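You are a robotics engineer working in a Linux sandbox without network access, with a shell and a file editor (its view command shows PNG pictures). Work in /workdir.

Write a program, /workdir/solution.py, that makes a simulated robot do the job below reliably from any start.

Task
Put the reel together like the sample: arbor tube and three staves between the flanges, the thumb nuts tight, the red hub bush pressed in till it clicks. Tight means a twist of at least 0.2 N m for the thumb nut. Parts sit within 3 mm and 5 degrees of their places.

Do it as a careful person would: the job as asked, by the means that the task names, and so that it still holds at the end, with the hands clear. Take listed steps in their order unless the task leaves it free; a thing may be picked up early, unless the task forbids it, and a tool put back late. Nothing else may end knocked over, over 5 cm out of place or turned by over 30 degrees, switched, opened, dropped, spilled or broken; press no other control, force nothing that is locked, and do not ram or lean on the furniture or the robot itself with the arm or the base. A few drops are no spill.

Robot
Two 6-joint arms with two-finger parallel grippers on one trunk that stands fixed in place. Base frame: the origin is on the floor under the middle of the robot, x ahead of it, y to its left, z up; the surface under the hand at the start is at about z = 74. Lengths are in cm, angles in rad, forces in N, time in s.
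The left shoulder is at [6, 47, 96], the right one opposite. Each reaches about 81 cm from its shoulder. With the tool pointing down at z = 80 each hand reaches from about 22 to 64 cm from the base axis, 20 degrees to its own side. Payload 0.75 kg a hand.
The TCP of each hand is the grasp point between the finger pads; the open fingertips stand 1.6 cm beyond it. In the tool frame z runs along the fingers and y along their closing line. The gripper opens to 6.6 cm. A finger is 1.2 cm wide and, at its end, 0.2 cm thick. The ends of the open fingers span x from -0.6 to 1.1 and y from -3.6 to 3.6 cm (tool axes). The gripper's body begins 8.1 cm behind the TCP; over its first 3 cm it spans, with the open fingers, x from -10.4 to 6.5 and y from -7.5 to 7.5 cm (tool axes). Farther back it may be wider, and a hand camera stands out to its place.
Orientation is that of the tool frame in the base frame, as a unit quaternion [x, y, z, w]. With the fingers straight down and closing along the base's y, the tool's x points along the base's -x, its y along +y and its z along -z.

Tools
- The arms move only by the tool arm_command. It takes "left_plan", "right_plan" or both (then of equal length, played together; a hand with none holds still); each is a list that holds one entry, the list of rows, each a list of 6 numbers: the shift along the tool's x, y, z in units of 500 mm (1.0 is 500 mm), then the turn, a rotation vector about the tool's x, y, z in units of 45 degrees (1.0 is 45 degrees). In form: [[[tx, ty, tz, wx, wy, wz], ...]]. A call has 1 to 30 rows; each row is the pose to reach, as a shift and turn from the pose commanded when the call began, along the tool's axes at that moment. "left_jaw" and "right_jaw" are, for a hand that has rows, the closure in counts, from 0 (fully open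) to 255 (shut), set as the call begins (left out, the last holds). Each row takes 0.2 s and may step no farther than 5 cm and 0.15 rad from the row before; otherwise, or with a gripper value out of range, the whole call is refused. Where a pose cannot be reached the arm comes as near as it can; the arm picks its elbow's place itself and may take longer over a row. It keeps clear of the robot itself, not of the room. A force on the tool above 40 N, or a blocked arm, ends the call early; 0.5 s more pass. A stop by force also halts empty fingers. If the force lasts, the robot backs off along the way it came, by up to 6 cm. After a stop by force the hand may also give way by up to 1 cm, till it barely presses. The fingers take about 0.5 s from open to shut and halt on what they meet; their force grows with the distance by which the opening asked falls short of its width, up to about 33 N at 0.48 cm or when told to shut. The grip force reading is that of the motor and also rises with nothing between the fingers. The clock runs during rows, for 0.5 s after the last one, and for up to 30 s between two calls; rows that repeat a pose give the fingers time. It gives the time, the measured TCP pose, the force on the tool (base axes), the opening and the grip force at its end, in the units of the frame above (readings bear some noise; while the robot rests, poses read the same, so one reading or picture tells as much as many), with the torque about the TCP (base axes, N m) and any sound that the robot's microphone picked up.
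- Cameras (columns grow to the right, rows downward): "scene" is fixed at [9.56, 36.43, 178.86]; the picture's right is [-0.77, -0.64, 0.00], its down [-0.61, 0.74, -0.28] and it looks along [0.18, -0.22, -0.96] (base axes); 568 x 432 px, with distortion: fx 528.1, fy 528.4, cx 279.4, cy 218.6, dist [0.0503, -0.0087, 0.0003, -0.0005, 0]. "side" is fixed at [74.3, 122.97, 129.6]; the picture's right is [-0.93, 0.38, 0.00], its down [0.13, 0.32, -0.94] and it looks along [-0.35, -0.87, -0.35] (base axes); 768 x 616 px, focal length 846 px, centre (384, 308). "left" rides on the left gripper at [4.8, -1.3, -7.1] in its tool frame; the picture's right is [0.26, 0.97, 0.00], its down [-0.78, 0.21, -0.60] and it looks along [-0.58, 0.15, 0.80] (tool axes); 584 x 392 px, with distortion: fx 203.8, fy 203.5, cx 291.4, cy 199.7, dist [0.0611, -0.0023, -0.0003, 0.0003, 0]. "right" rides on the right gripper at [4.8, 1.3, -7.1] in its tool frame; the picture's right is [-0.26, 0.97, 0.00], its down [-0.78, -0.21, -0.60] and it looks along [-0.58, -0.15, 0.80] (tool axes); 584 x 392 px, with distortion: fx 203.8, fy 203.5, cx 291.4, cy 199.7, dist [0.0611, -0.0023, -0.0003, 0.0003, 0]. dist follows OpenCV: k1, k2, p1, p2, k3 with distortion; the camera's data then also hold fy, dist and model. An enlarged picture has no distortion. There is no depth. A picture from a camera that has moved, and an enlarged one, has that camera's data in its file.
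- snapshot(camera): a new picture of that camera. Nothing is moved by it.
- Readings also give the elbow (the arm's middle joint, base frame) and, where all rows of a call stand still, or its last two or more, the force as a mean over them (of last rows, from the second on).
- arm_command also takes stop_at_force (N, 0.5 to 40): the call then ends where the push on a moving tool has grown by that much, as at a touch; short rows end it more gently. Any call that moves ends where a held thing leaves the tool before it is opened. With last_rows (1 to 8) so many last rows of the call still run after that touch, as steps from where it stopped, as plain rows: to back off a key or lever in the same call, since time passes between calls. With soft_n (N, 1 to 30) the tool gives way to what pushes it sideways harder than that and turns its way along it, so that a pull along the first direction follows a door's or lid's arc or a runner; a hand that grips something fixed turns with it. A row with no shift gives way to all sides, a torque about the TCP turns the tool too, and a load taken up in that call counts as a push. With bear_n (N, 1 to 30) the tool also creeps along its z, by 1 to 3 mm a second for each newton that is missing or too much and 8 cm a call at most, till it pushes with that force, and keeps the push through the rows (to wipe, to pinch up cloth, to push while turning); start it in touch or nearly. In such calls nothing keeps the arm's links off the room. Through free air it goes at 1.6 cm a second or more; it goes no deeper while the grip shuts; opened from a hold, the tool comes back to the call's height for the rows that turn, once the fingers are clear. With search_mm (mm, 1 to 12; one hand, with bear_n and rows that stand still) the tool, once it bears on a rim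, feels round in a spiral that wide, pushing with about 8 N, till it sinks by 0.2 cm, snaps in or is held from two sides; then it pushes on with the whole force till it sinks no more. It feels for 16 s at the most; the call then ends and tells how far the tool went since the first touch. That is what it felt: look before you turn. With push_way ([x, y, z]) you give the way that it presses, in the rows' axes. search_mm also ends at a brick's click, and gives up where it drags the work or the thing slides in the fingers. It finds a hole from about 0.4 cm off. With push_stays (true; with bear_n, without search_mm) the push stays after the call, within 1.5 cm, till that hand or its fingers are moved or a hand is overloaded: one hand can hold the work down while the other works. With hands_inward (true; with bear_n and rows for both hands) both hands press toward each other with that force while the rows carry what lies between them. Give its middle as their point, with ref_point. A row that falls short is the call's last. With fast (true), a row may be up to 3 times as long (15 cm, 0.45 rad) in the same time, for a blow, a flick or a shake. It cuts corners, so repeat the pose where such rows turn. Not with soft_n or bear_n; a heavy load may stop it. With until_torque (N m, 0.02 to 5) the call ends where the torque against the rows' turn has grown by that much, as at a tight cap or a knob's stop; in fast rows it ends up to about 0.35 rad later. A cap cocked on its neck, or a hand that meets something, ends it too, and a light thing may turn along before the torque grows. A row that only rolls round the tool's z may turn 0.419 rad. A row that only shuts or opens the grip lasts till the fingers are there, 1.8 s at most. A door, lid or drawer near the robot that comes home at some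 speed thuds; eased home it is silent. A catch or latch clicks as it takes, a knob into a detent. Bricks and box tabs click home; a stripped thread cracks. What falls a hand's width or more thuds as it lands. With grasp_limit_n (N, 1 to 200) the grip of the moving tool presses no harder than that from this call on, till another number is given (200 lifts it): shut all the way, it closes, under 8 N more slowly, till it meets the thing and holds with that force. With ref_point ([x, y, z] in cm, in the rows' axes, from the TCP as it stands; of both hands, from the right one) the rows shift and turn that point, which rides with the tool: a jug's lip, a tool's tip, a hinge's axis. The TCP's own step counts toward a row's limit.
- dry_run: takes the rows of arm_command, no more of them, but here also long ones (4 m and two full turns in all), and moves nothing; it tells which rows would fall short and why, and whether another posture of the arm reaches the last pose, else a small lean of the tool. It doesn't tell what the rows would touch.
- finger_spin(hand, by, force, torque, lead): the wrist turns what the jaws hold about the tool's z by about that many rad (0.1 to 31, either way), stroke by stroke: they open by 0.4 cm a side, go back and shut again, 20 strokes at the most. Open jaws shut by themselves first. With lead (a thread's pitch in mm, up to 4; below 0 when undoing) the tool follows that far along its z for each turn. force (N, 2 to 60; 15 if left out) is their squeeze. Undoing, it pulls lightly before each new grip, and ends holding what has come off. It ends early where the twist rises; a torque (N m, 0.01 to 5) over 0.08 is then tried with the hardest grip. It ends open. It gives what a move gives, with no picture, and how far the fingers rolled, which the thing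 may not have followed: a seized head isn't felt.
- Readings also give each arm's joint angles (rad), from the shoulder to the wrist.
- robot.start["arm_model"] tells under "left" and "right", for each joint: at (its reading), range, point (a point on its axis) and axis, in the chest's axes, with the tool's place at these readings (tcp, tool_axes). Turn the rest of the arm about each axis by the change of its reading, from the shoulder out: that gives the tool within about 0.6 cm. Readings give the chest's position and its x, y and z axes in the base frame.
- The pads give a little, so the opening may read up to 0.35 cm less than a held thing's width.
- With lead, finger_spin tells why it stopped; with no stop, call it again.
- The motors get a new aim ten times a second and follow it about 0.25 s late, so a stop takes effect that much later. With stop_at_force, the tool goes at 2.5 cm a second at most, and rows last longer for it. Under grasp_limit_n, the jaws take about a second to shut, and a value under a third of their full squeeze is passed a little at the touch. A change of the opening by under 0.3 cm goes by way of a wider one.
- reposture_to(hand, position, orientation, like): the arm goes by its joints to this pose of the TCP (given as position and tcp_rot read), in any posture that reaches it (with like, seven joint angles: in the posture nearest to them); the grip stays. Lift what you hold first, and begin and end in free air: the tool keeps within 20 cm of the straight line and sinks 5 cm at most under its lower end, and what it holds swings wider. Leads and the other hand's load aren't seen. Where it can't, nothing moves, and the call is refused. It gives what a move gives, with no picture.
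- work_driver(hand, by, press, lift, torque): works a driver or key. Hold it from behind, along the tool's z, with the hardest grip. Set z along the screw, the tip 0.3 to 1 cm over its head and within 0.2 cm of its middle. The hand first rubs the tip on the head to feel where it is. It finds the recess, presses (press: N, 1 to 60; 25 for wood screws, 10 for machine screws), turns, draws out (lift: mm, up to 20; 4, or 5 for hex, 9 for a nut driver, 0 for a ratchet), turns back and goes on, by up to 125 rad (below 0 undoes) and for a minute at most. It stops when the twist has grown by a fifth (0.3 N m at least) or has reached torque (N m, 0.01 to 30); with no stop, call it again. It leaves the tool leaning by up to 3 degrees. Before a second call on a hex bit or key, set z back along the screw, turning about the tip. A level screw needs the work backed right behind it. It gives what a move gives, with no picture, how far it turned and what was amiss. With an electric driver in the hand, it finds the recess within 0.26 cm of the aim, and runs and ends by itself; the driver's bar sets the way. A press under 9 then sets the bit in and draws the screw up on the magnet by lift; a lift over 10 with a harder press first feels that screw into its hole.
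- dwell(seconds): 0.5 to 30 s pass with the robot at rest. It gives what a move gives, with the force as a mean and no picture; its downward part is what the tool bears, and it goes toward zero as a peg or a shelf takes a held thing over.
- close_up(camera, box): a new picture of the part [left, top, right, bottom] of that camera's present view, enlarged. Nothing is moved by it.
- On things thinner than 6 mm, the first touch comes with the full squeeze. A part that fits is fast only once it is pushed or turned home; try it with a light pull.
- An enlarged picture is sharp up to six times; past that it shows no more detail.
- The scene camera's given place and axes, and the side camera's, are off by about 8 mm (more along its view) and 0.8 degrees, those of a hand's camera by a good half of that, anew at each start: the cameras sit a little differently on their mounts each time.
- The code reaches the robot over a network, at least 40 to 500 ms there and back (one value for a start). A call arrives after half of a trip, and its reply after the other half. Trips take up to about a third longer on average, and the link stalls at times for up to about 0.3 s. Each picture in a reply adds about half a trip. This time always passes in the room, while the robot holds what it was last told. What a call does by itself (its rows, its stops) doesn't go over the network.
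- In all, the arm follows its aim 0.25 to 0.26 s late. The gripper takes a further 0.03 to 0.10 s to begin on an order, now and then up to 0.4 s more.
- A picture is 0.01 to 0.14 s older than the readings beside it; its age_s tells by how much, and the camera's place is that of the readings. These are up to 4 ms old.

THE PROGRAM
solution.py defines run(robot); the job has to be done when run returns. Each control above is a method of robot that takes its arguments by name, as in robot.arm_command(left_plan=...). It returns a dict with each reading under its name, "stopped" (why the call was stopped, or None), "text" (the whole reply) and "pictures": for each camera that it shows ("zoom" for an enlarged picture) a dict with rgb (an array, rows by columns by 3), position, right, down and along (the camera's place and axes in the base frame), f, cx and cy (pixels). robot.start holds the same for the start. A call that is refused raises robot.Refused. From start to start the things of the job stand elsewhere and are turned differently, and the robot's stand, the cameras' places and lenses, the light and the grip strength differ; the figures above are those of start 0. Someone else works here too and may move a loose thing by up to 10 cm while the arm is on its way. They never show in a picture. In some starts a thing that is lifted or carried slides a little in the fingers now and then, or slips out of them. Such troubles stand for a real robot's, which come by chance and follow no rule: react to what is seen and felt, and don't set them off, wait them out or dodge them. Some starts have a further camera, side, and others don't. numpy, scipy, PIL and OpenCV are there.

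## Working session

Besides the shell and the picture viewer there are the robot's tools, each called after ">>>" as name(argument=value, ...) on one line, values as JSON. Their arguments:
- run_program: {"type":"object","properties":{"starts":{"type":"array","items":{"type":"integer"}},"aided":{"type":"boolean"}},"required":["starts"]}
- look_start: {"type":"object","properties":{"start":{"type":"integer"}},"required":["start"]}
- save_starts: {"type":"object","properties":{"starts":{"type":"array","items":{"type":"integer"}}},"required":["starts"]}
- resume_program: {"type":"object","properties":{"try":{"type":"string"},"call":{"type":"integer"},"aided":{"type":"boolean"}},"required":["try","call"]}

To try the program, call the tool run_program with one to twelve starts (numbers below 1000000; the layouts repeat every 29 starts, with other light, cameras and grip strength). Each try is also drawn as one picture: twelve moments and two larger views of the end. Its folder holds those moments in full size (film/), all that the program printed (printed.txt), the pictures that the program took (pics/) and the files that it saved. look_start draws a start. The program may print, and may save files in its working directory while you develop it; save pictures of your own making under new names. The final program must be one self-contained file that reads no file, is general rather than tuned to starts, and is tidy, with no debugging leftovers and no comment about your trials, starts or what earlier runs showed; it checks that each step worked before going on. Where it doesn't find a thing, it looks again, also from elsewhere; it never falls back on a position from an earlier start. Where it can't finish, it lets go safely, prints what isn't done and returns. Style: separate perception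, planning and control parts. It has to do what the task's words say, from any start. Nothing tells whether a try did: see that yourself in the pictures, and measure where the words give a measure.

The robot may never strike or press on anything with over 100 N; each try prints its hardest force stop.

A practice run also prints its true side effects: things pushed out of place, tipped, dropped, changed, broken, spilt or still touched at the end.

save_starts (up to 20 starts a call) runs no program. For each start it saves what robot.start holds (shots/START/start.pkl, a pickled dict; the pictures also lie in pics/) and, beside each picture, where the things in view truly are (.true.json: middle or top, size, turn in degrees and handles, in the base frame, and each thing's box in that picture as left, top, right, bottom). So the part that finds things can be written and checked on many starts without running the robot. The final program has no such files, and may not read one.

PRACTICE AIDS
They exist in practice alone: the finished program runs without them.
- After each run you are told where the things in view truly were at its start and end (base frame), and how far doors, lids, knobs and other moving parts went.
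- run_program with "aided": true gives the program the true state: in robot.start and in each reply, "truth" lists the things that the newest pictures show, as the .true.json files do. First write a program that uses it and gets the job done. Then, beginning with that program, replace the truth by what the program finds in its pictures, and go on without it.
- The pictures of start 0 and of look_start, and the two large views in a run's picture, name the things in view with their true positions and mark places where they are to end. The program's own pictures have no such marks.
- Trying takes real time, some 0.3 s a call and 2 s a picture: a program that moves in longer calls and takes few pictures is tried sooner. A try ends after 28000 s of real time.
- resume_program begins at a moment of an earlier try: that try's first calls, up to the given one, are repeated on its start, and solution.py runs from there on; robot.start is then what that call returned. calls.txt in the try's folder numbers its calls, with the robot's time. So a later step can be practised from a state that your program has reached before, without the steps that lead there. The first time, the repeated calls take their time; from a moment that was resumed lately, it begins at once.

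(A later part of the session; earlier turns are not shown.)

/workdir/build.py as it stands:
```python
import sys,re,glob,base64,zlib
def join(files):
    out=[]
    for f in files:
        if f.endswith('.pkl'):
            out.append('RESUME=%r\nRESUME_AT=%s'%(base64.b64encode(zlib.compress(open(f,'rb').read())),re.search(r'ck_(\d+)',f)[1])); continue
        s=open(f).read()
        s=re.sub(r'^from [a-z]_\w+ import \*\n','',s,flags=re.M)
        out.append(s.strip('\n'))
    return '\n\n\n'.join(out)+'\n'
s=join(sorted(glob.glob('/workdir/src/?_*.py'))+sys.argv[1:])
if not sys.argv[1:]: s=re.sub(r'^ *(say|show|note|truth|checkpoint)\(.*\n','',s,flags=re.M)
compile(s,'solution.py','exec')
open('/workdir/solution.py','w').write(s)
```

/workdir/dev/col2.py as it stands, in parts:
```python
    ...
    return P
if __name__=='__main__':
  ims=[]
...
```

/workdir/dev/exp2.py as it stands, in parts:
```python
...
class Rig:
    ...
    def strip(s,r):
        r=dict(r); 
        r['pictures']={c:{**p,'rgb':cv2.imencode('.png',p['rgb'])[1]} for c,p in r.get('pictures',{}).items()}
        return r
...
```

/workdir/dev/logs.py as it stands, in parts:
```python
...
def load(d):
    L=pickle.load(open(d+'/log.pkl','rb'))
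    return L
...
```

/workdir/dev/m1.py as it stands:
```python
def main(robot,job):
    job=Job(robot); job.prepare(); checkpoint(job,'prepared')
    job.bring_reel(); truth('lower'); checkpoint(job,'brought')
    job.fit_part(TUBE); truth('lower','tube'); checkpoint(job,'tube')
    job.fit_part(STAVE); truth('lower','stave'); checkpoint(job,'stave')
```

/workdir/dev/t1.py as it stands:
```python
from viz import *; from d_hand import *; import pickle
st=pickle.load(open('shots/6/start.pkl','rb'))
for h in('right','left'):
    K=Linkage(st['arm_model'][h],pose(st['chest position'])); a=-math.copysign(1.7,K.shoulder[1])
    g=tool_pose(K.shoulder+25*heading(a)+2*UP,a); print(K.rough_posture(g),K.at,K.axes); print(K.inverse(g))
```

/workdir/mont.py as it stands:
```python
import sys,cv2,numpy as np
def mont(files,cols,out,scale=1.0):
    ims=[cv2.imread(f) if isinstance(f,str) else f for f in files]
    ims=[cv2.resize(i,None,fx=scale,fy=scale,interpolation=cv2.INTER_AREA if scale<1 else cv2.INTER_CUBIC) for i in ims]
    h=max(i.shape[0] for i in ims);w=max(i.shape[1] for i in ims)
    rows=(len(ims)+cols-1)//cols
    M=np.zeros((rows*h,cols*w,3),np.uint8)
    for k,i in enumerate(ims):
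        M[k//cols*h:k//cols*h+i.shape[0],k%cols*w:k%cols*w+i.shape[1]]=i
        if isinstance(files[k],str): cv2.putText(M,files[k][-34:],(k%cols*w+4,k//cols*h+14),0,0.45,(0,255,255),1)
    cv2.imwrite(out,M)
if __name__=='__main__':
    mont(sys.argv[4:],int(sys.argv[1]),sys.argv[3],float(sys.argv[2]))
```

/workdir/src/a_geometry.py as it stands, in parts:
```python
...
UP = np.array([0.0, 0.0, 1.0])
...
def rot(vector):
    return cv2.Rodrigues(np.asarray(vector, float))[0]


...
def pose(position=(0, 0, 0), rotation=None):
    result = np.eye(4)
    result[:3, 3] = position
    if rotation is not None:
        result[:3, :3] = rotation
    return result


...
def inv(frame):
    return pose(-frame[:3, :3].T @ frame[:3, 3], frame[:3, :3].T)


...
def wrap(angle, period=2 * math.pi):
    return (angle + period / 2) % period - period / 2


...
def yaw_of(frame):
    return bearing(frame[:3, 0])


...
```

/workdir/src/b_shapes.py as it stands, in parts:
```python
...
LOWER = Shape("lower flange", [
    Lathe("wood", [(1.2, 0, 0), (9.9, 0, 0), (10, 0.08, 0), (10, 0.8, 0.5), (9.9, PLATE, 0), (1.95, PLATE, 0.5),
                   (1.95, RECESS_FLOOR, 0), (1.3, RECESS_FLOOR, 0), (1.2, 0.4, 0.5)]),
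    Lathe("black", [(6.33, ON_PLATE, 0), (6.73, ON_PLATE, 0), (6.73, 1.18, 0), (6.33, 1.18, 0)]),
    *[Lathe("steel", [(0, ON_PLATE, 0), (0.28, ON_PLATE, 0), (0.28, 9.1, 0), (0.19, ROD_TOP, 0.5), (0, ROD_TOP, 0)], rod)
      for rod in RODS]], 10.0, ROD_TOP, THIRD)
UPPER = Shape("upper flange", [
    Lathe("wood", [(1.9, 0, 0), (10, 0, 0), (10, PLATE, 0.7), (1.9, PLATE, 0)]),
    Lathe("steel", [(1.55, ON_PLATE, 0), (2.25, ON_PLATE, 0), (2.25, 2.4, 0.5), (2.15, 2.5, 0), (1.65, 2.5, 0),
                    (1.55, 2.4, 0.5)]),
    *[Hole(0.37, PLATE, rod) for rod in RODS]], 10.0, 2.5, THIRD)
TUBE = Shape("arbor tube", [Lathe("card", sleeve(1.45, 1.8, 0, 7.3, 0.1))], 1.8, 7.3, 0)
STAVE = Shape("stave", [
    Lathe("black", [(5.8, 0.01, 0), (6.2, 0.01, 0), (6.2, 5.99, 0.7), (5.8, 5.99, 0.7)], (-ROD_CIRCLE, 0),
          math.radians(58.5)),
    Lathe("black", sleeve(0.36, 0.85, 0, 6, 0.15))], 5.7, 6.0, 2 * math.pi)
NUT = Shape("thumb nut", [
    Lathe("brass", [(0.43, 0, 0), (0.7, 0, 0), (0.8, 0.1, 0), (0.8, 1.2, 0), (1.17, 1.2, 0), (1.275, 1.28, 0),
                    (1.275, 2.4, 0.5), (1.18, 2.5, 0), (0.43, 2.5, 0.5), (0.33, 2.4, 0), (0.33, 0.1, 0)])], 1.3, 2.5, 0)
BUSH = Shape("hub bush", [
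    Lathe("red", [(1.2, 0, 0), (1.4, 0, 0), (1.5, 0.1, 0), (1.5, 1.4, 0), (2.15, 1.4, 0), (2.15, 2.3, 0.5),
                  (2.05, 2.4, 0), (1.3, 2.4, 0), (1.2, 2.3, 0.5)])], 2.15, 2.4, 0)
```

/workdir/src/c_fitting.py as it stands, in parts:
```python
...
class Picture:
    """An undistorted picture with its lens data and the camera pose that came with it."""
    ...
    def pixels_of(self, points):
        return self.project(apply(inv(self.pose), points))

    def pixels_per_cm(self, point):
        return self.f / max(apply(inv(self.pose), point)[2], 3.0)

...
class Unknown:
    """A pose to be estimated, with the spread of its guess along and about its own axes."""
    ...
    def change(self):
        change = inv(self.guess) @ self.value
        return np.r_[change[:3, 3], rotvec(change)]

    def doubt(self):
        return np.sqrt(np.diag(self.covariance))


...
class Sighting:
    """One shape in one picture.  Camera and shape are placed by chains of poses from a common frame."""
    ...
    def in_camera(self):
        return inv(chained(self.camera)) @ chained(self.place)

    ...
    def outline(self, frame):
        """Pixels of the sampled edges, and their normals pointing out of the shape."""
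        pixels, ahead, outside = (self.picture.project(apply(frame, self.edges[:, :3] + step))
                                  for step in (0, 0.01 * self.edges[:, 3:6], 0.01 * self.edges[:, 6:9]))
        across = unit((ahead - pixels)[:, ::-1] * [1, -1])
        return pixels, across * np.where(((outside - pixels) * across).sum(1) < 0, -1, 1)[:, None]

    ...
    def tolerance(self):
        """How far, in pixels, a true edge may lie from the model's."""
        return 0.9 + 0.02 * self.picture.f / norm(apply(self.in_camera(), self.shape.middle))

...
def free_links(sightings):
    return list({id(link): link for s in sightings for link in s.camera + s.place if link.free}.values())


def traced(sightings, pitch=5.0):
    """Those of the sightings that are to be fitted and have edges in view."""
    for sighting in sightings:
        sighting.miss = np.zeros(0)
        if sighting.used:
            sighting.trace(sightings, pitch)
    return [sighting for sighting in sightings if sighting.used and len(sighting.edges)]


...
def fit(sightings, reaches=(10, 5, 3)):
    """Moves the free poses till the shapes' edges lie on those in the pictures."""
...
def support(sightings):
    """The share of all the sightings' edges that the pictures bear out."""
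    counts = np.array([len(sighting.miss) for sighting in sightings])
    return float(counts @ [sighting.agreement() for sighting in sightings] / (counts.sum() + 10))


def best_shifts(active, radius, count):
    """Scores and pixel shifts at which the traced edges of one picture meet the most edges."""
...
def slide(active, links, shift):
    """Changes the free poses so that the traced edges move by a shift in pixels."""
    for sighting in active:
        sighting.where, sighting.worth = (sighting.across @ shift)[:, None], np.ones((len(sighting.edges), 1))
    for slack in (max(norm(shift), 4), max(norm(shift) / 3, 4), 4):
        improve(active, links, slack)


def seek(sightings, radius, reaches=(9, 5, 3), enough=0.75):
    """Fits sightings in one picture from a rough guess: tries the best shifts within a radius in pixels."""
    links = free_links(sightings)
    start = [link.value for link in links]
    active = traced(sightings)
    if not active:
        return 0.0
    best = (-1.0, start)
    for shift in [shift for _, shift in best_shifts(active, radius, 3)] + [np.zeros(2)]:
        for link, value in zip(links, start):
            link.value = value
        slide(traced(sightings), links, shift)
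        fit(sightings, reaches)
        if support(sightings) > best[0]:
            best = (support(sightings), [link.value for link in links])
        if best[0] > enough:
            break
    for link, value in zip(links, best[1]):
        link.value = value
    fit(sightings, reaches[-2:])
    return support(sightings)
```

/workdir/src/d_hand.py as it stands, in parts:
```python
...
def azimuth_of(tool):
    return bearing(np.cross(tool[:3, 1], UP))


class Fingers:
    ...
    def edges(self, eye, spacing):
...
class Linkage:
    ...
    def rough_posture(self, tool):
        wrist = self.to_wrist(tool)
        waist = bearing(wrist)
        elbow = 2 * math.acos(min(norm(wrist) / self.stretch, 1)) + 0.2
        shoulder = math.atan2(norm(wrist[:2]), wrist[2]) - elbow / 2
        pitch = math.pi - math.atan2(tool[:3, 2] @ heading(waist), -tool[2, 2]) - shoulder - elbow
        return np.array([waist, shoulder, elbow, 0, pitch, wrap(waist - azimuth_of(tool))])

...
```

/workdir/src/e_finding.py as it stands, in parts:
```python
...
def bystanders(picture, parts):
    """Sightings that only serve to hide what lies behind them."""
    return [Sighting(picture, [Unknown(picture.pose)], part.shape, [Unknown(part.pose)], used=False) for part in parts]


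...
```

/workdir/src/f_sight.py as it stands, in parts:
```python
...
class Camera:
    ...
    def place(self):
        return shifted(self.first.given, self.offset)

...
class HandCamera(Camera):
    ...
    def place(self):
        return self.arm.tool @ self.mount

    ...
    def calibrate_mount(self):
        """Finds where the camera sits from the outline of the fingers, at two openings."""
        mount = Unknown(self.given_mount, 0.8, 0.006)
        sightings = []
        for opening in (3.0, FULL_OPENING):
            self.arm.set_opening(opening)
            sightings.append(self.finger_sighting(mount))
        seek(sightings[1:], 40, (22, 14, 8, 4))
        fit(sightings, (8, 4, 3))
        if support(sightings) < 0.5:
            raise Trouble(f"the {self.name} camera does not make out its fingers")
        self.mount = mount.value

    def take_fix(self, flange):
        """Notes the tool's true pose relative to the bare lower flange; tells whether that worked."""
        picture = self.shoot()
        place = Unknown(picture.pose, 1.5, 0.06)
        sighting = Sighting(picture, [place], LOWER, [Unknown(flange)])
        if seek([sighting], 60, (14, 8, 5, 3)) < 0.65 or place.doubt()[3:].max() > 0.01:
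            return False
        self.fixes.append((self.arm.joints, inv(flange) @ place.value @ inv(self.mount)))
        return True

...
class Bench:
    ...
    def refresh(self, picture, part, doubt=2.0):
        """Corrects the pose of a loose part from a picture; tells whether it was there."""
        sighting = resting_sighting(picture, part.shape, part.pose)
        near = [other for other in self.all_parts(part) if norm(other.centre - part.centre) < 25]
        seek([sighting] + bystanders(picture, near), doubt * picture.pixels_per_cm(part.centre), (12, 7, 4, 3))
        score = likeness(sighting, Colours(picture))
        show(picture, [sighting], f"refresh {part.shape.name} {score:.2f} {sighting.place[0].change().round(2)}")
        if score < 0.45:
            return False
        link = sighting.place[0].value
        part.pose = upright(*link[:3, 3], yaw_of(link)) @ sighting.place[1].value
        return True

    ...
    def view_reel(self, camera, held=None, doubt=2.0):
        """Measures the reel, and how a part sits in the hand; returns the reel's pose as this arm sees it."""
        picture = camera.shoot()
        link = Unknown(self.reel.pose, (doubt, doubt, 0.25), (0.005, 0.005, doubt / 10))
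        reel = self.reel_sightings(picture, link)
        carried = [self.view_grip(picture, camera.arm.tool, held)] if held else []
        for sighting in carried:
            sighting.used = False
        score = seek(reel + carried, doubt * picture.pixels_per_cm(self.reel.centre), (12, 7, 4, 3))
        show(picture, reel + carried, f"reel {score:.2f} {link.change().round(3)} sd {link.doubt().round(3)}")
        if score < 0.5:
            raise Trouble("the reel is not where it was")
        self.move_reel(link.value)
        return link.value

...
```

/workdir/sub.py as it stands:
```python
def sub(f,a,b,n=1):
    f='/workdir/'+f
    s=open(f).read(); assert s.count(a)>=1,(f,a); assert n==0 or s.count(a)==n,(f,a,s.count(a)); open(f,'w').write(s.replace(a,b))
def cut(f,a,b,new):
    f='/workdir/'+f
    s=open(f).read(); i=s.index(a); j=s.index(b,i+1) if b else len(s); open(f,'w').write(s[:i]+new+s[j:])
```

```bash
cd /workdir && python - <<'EOF'
from sub import *
sub('src/d_hand.py','        return np.array([waist, shoulder, elbow, 0, pitch, wrap(waist - azimuth_of(tool))])','''        mirror = np.sign(self.axes[0, 2])
        return np.array([mirror * waist, shoulder, elbow, 0, pitch, mirror * wrap(waist - azimuth_of(tool))])''')
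EOF
python dev/t1.py | tail -1; python build.py dev/devkit.py dev/m1.py; wc -l src/*.py
cat > L <<'EOF'
#!/bin/bash
# L [run-dir] : log of the newest run
d=${1:-$(ls -d /workdir/runs/* | tail -1)}; echo $d; cat $d/log.txt
EOF
cat > V <<'EOF'
#!/usr/bin/env python
import sys,glob; sys.path.append('/workdir'); from mont import mont; import cv2
a=sys.argv[1:]; d=a.pop(0) if a[0].startswith('runs') else sorted(glob.glob('/workdir/runs/*'))[-1]
n=len(a); cols=1 if n==1 else 2 if n<=6 else 3
mont([cv2.imread('%s/v%03d.jpg'%(d,int(k))) for k in a],cols,'/workdir/view/a.png',{1:1,2:.55,3:.4}[cols])
EOF
chmod +x L V
```

```text
[ 1.7   -0.322  2.131  0.     1.334 -0.001]
   99 src/a_geometry.py
  188 src/b_shapes.py
  287 src/c_fitting.py
  155 src/d_hand.py
  156 src/e_finding.py
  187 src/f_sight.py
  148 src/g_planning.py
  150 src/h_arm.py
  192 src/i_job.py
 1562 total
```

>>> run_program(starts=[6], aided=true)

```text
start 6: the program ran to its end; ended at 278 s after 137 calls; force stops 0; side effects: none; picture: runs/012_start6/film.png
truly, at the start (base frame, cm): lower reel flange middle [51.2, -1.5, 78.6], turned -77.0 degrees; arbor tube middle [40.1, -22.9, 77.6], turned -80.0 degrees; upper reel flange middle [48.1, 28.0, 75.3], turned -42.0 degrees; barrel stave middle [62.9, -19.5, 77.0], turned -100.0 degrees; barrel stave middle [54.8, -25.6, 77.0], turned -86.0 degrees; barrel stave middle [57.9, -33.2, 77.0], turned -105.0 degrees; hub bush middle [31.2, 12.2, 75.2], turned -104.0 degrees; thumb nut middle [33.1, -30.5, 75.2], turned -75.0 degrees; thumb nut middle [42.0, -33.0, 75.2], turned -93.0 degrees; thumb nut middle [31.9, -35.7, 75.2], turned -124.0 degrees
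truly, at the end (base frame, cm): lower reel flange middle [40.1, -10.1, 78.6], turned -103.0 degrees; arbor tube middle [40.1, -10.0, 78.1], turned -64.0 degrees; upper reel flange middle [48.1, 28.0, 75.3], turned -42.0 degrees; barrel stave middle [62.9, -19.5, 77.0], turned -100.0 degrees; barrel stave middle [44.7, -11.1, 77.9], turned -12.0 degrees; barrel stave middle [57.9, -33.2, 77.0], turned -105.0 degrees; hub bush middle [31.2, 12.2, 75.2], turned -104.0 degrees; thumb nut middle [33.1, -30.5, 75.2], turned -75.0 degrees; thumb nut middle [42.0, -33.0, 75.2], turned -93.0 degrees; thumb nut middle [31.9, -35.7, 75.2], turned -124.0 degrees; sample reel middle [81.8, -4.5, 79.3], turned -90.0 degrees
[137] CHECKPOINT stave
```

```bash
cd /workdir && ./L
```

```text
/workdir/runs/012_start6
[4] find lower flange [52.  2. 75.] 0.95
[5] find upper flange [49. 31. 75.] 0.91
[6] find hub bush [32. 14. 75.] 0.89
[7] find arbor tube [ 41. -20.  78.] 0.94
[8] find stave [ 56. -24.  77.] 0.96
[9] find stave [ 63. -16.  77.] 0.93
[10] find stave [ 60. -31.  77.] 0.95
[11] find thumb nut [ 33. -33.  75.] 0.83
[12] find thumb nut [ 34. -28.  75.] 0.8
[13] find thumb nut [ 43. -30.  75.] 0.79
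[32] left 6 off [  7.   8.  -0. -35.  32.  23.] base [ 0.1  -0.15  0.45] rms [0.7 0.6 1.2 1.3 1.3 0.4] mount [ 0.02   0.268  0.806 -0.006 -0.    -0.005] [50.73 -1.5  74.45]
[52] right 5 off [ 33.  10. -12. -83. -10. -12.] base [-0.41 -0.08  0.21] rms [0.8 0.7 1.8 2.2 1.6 1.1] mount [ 0.255 -0.436  0.018 -0.004 -0.001  0.002] [51.07 -1.57 74.45]
[53] CHECKPOINT prepared
[53] work spot [38. -9.] []
[55] v1 reel 0.94 [-0.029  0.008  0.064 -0.     0.003 -0.   ] sd [0.01  0.01  0.021 0.002 0.002 0.004]
[58] v2 reel 0.94 [ 0.005 -0.007  0.097 -0.002  0.002  0.001] sd [0.008 0.009 0.015 0.002 0.002 0.003]
[61] grasp miss [0.03 0.02 0.14]
[62] width 0.52 0.58 24.5
[66] v3 reel 0.74 [ 1.571 -1.367  0.099 -0.     0.    -0.112] sd [0.011 0.012 0.027 0.004 0.003 0.019]
[66]   TRUE lower reel flange [40.1, -9.9, 78.6] -102.0 0
[67] CHECKPOINT brought
[69] v4 refresh arbor tube 0.83 [ 0.02 -0.3   0.09 -0.    0.    0.  ]
[72] v5 refresh arbor tube 0.91 [-0.03  0.02 -0.   -0.    0.   -0.  ]
[75] grasp miss [-0.01 -0.01 -0.05]
[76] width 3.35 3.6 24.2
[79] v6 grip 0.86 [-0.049 -0.024  0.011  0.005  0.    -0.   ] sd [0.024 0.014 0.039 0.005 0.005 0.   ]
[79] v7 reel 0.80 [-0.027  0.025  0.113 -0.001  0.002 -0.036] sd [0.011 0.01  0.019 0.003 0.003 0.011]
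[83] v8 grip 0.80 [ 0.015 -0.006 -0.014  0.003  0.002  0.   ] sd [0.027 0.015 0.041 0.007 0.006 0.   ]
[83] v9 reel 0.83 [ 0.004  0.01   0.133 -0.003  0.002 -0.023] sd [0.01  0.01  0.015 0.003 0.003 0.012]
[86] over [-0.02 -0.02 -0.43]
[87] down [ 0.06 -0.08  0.56] [-0.7, -1.7, 1.8]
[88] v10 grip 0.85 [ 0.025  0.012 -0.026 -0.007  0.012  0.   ] sd [0.026 0.015 0.041 0.006 0.005 0.   ]
[88] v11 reel 0.83 [ 0.004  0.009  0.133 -0.002  0.002 -0.014] sd [0.01  0.01  0.014 0.002 0.003 0.009]
[88] seen [-0.12  0.1  -0.54] [0.002 0.016 0.013]
[89] home [ 0.01 -0.1   0.13] [-0.8, -0.9, -0.7]
[93] v12 reel 0.81 [-0.032 -0.037  0.094 -0.004  0.002  0.01 ] sd [0.011 0.01  0.019 0.003 0.003 0.011]
[93]   TRUE lower reel flange [40.1, -9.9, 78.6] -102.0 0
[93]   TRUE arbor tube [40.1, -9.8, 78.1] -62.0 0
[94] CHECKPOINT tube
[96] v13 refresh stave 0.90 [ 0.13 -0.33 -0.03 -0.    0.   -0.  ]
[99] v14 refresh stave 0.89 [-0.01  0.03  0.02 -0.    0.   -0.  ]
[100] grasp miss [ 0.03  0.01 -0.03]
[101] width 2.0 2.05 24.2
[104] v15 grip 0.87 [-0.082 -0.013 -0.031  0.001 -0.003 -0.01 ] sd [0.034 0.016 0.037 0.005 0.005 0.006]
[104] v16 reel 0.72 [ 0.043  0.076  0.064 -0.003  0.001 -0.132] sd [0.015 0.018 0.035 0.004 0.003 0.011]
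[109] v17 grip 0.85 [-0.061  0.004  0.047 -0.004 -0.011 -0.007] sd [0.04  0.017 0.039 0.006 0.006 0.007]
[109] v18 reel 0.78 [-0.014 -0.019  0.07  -0.002  0.002  0.002] sd [0.015 0.018 0.031 0.004 0.003 0.009]
[115] over [-0.08 -0.08 -0.53]
[116] down [-0.26 -0.39  0.09] [4.1, 3.8, 6.7]
[117] v19 grip 0.80 [-0.133 -0.011  0.115 -0.013 -0.001 -0.007] sd [0.044 0.018 0.043 0.007 0.007 0.007]
[117] v20 reel 0.79 [ 0.01   0.006  0.074 -0.002  0.001 -0.001] sd [0.015 0.018 0.029 0.003 0.003 0.01 ]
[117] seen [ 0.15  0.57 -0.2 ] [0.014 0.007 0.01 ]
[119] v21 grip 0.81 [-0.032 -0.007  0.032 -0.005  0.002 -0.004] sd [0.044 0.019 0.043 0.007 0.007 0.007]
[119] v22 reel 0.77 [ 0.001  0.004  0.037 -0.002  0.001 -0.004] sd [0.014 0.018 0.031 0.003 0.003 0.009]
[123] v23 grip 0.81 [-0.003  0.001  0.007 -0.004  0.002 -0.001] sd [0.043 0.018 0.042 0.007 0.007 0.007]
[123] v24 reel 0.75 [ 0.01  -0.009  0.071 -0.002  0.002  0.003] sd [0.015 0.017 0.031 0.003 0.003 0.01 ]
[129] over [ 0.01  0.03 -0.42]
[130] down [ 0.03 -0.03  1.12] [3.6, 2.3, -1.0]
[131] v25 grip 0.76 [-0.109  0.001  0.099 -0.011 -0.005  0.005] sd [0.045 0.019 0.051 0.007 0.008 0.008]
[131] v26 reel 0.87 [ 0.002  0.013  0.089 -0.002 -0.001 -0.113] sd [0.014 0.015 0.027 0.003 0.002 0.005]
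[131] seen [-0.13  0.74 -1.27] [0.004 0.02  0.108]
[132] home [ 0.09 -0.05  0.22] [-2.3, -1.7, -1.2]
[136] v27 reel 0.91 [-0.022 -0.195  0.087 -0.001  0.001 -0.019] sd [0.01  0.014 0.02  0.002 0.002 0.005]
[136]   TRUE lower reel flange [40.1, -10.1, 78.6] -103.0 0
[136]   TRUE barrel stave [62.9, -19.5, 77.0] -100.0 0
[136]   TRUE barrel stave [44.7, -11.1, 77.9] -12.0 0
[136]   TRUE barrel stave [57.9, -33.2, 77.0] -105.0 0
[137] CHECKPOINT stave
```

```bash
cd /workdir && git add -A src dev *.py >/dev/null 2>&1; git commit -qm "first pipeline" 2>&1 | tail -1; ./V 3 9 17 20 24 26
```

```text
bash: line 57: git: command not found
```

View /workdir/view/a.png

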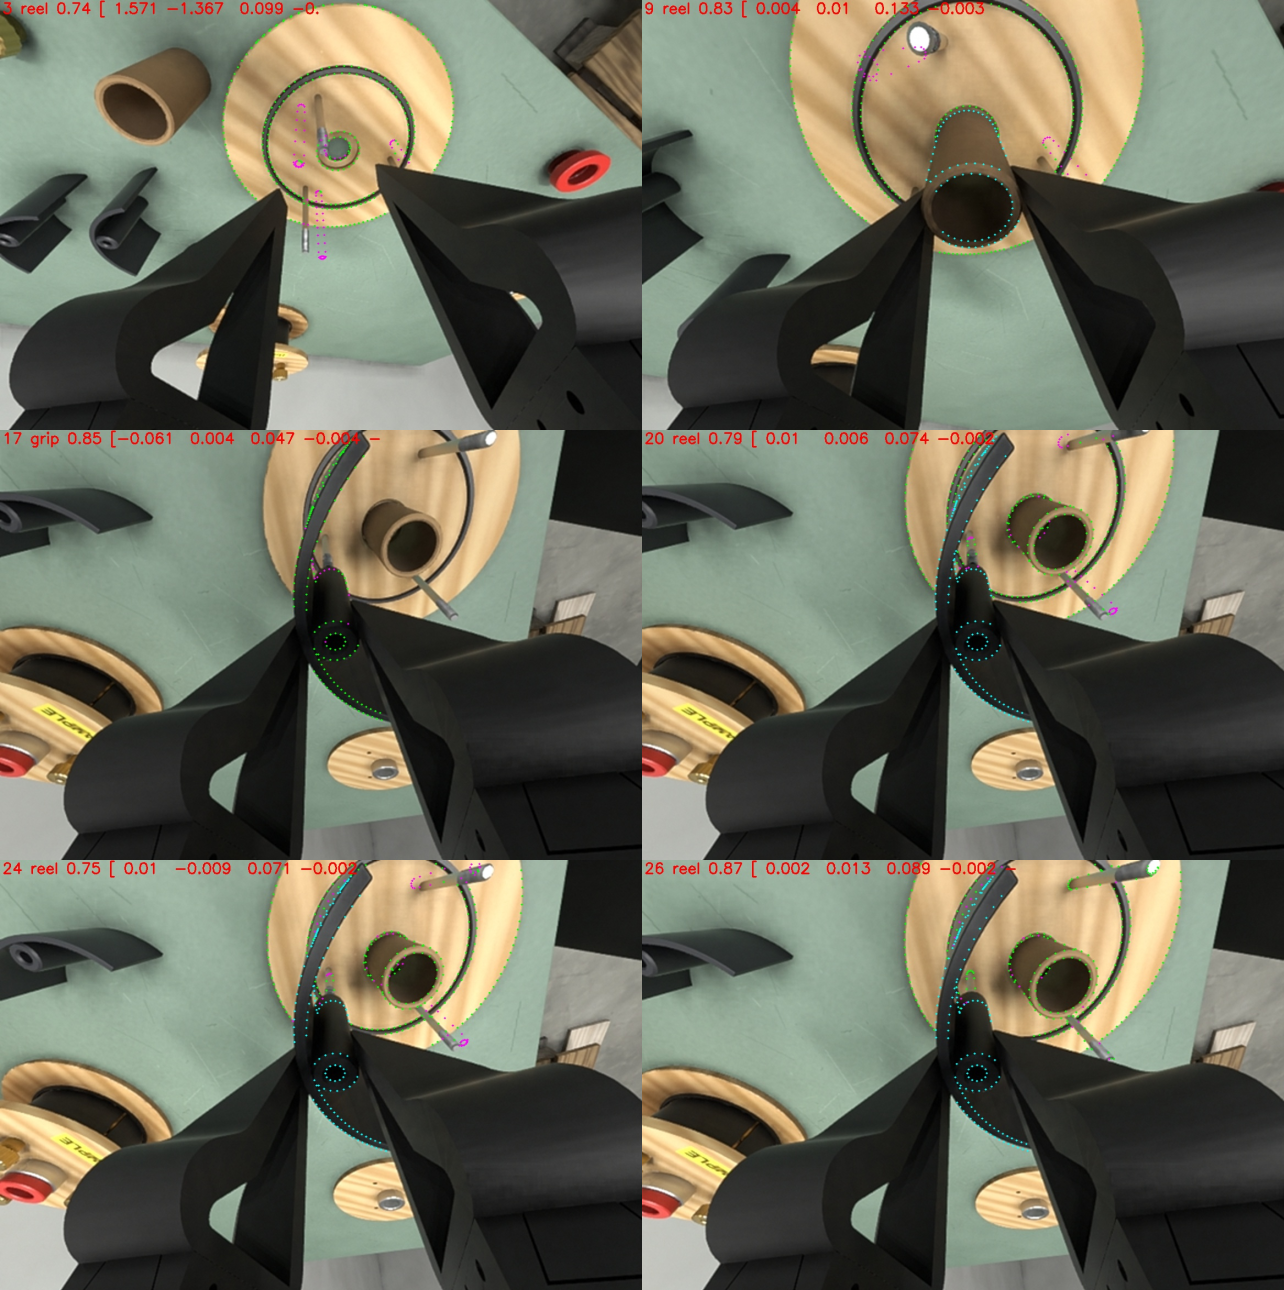

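```bash
cd /workdir && cat > dev/off.py <<'EOF'
from viz import *; from g_planning import *; import pickle,glob,builtins
builtins.say=lambda*a:print(*a); builtins.note=lambda*a,**k:None
SHOWN=[]
def _show(p,S,t=''): SHOWN.append((p,list(S),t))
builtins.show=_show
SHAPES={s.name:s for s in(LOWER,UPPER,TUBE,STAVE,NUT,BUSH)}
def rundir(d=None):
    return sorted(glob.glob('/workdir/runs/%s*'%(d or '')))[-1]
def notes(d=None): return pickle.load(open(rundir(d)+'/notes.pkl','rb'))
def picture(k):
    P=k['pose']; p=Picture(dict(rgb=cv2.imdecode(k['png'],1),f=k['f'],cx=k['centre'][0]+.5,cy=k['centre'][1]+.5,position=P[:3,3],right=P[:3,0],down=P[:3,1],along=P[:3,2]))
    p.covered=np.unpackbits(k['covered'])[:p.covered.size].reshape(p.covered.shape)>0; p.things=k['things']; p.text=k['text']; p.k=k['k']; return p
def pics(d=None): return {k['k']:k for kind,n,k in notes(d) if kind=='pic'}
def sights(p):
    S=[Sighting(p,[Unknown(p.pose)],SHAPES[n],[Unknown(T)]) for n,T,G,u in p.things]; fit(S,(3,)); return S
def crop(p,S,c,r,size=600,gamma=.6,text=None):
    q=p.pixels_of(c); h=r*p.pixels_per_cm(c); s=size/(2*h)
    M=np.array([[s,0,size/2-s*q[0]],[0,s,size/2-s*q[1]]]); im=cv2.warpAffine((255*(p.rgb[...,::-1]/255.)**gamma).astype(np.uint8),M,(size,size),flags=cv2.INTER_CUBIC)
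    for x in S:
        if x.picture is p and len(x.edges):
            px,_=x.outline(x.in_camera()); ok=np.abs(x.miss)<1.3*x.tolerance() if len(x.miss)==len(px) else np.zeros(len(px),bool)
            for a,o in zip(px*s+M[:,2],ok): cv2.circle(im,tuple((a*8).round().astype(int).tolist()),12,(0,255,0) if o else (255,0,255),-1,cv2.LINE_AA,3)
    if text: cv2.putText(im,text,(4,16),0,0.5,(0,255,255),1)
    return im
if __name__=='__main__':
    # off.py RUN radius k... : crops around the origin of the last thing
    P=pics(sys.argv[1].strip('-')); ims=[]
    for k in sys.argv[3:]:
        p=picture(P[int(k)]); ims.append(crop(p,sights(p),p.things[-1][1][:3,3],float(sys.argv[2]),text=k))
    mont(ims,min(len(ims),2 if len(ims)<5 else 3),'/workdir/view/a.png',1 if len(ims)<5 else .7)
EOF
python dev/off.py 012 4 16 24 26 27
```

```text
(no output)
```

View /workdir/view/a.png

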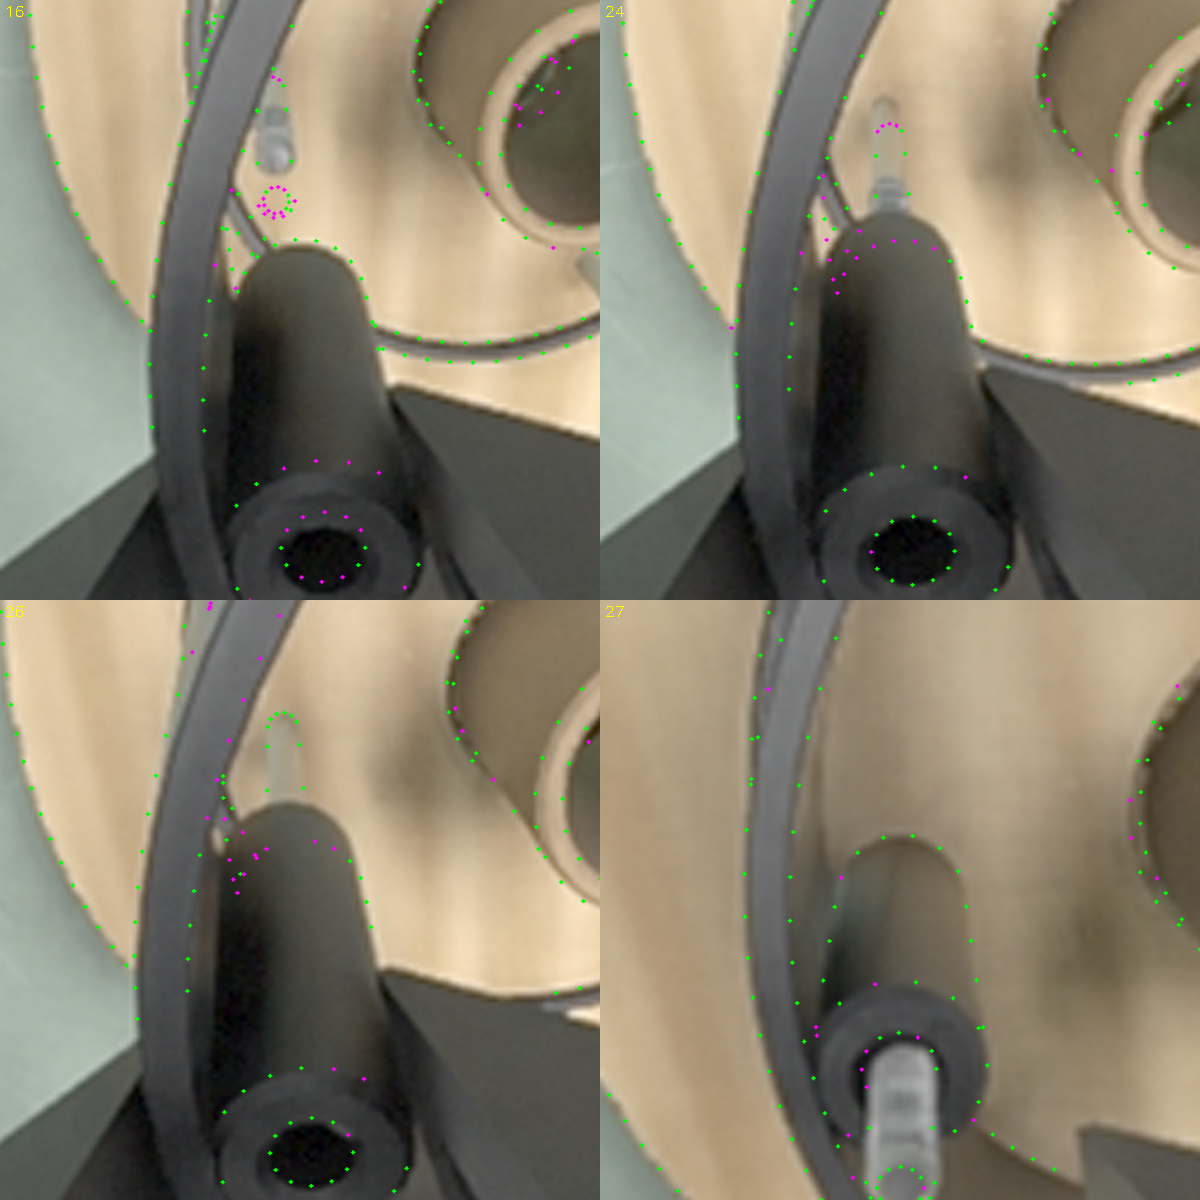

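```bash
cd /workdir && python - <<'EOF'
from sub import *
cut('src/c_fitting.py','def seek(',None,'''def merit(sightings):
    """A finer measure than support, to choose among rival fits."""
    active = [sighting for sighting in sightings if len(sighting.miss)]
    return sum(s.weight.sum() for s in active) / (sum(s.edges[:, 9].sum() for s in active) + 20)


def seek(sightings, link, radius, turns=((0, 0, 0),), reaches=(10, 6, 3), starts=3):
    """Fits sightings in one picture from a rough guess of one pose.

    Each turn of that pose is tried at all shifts within a radius in pixels, and the best are fitted.
    """
    links = free_links(sightings)

    def state():
        return [each.value for each in links]

    def restore(values):
        for each, value in zip(links, values):
            each.value = value

    trials, first, middle = [], state(), link.value
    for turn in turns:
        link.value = middle @ pose(rotation=rot(turn))
        active = traced(sightings)
        if active:
            trials += [(score, shift, state()) for score, shift in best_shifts(active, radius, 2)]
    fits = []
    for _, shift, values in sorted(trials, key=lambda trial: -trial[0])[:starts] + [(0, np.zeros(2), first)]:
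        restore(values)
        slide(traced(sightings), links, shift)
        fit(sightings, reaches)
        fits.append((merit(sightings), state()))
    restore(max(fits, key=lambda result: result[0])[1])
    fit(sightings, (3,))
    return support(sightings)


def fan(axis, extent, step):
    """Turns about an axis, either way."""
    count = round(extent / step)
    return [np.asarray(axis) * step * k for k in range(-count, count + 1)]
''')
sub('src/c_fitting.py','def traced(sightings, pitch=5.0)','def traced(sightings, pitch=4.0)')
sub('src/f_sight.py','seek(sightings[1:], 40, (22, 14, 8, 4))','seek(sightings[1:], mount, 40, reaches=(22, 14, 8, 4))')
sub('src/f_sight.py','seek([sighting], 60, (14, 8, 5, 3))','seek([sighting], place, 60, reaches=(14, 8, 5, 3))')
sub('src/f_sight.py','seek([sighting] + bystanders(picture, near), doubt * picture.pixels_per_cm(part.centre), (12, 7, 4, 3))','''seek([sighting] + bystanders(picture, near), sighting.place[0], doubt * picture.pixels_per_cm(part.centre),
             fan(UP, doubt / 10 if part.shape.period else 0, 0.05))''')
sub('src/f_sight.py','seek(reel + carried, doubt * picture.pixels_per_cm(self.reel.centre), (12, 7, 4, 3))','seek(reel + carried, link, doubt * picture.pixels_per_cm(self.reel.centre), starts=2)')
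EOF
cat > dev/t2.py <<'EOF'
from off import *; import time
P=pics('012'); ims=[]
for k in(15,17,19,21,23,25):
    p=picture(P[k]); n,T,G,u=p.things[0]
    if k==15: C=inv(p.pose)@G
    piv=pose((.175,0,4.4)); link=Unknown(p.pose@C@piv,(.05,.3,.3),(.15,.02,.04)); s=Sighting(p,[Unknown(p.pose)],STAVE,[link,Unknown(inv(piv))])
    t=time.time(); sc=seek([s],link,20,fan((1,0,0),.3,.04)); print(k,round(sc,2),link.change(),link.doubt(),round(time.time()-t,2)); ims.append(crop(p,[s],T[:3,3],7,420))
for k in(3,7,9,16,20,24):
    p=picture(P[k]); link=Unknown(p.things[0][2],(2,2,.25),(.005,.005,.5)); cam=[Unknown(p.pose)]
    S=[Sighting(p,cam,LOWER,[link])]+[Sighting(p,cam,SHAPES[n],[Unknown(T)],False) for n,T,G,u in p.things[1:]]
    t=time.time(); seek(S,link,30,starts=2); sc=seek(S,link,2,fan(UP,1.05,.035),reaches=(6,3)); print(k,round(sc,2),np.degrees(yaw_of(link.value))%120-120,link.doubt(),round(time.time()-t,2))
mont(ims,3,'view/a.png')
EOF
python dev/t2.py
```

```text
15 0.88 [ 0.014  0.086  0.029  0.003 -0.     0.01 ] [0.015 0.032 0.035 0.005 0.005 0.006] 0.28
17 0.88 [ 0.002  0.016  0.148 -0.014 -0.012  0.012] [0.013 0.031 0.031 0.005 0.005 0.006] 0.27
19 0.86 [ 0.009  0.096  0.041 -0.025  0.009  0.01 ] [0.013 0.025 0.027 0.005 0.005 0.006] 0.26
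21 0.89 [ 0.011  0.079  0.054 -0.028  0.007  0.007] [0.013 0.025 0.028 0.004 0.005 0.005] 0.26
23 0.87 [-0.005  0.012  0.149 -0.037 -0.002  0.007] [0.013 0.026 0.028 0.005 0.005 0.005] 0.26
25 0.85 [-0.002  0.014  0.141 -0.07   0.003 -0.002] [0.013 0.027 0.029 0.005 0.005 0.005] 0.27
3 0.94 -11.510752128451045 [0.009 0.01  0.022 0.003 0.002 0.004] 0.73
7 0.95 -11.591408281971454 [0.008 0.009 0.016 0.002 0.002 0.004] 0.7
9 0.96 -11.519366103710524 [0.007 0.007 0.013 0.001 0.002 0.004] 0.72
16 0.89 -11.765414178150664 [0.013 0.014 0.028 0.002 0.002 0.004] 0.73
20 0.86 -11.620698756921286 [0.012 0.014 0.027 0.003 0.003 0.005] 0.72
24 0.86 -11.801406914392459 [0.013 0.014 0.027 0.003 0.002 0.005] 0.76
```

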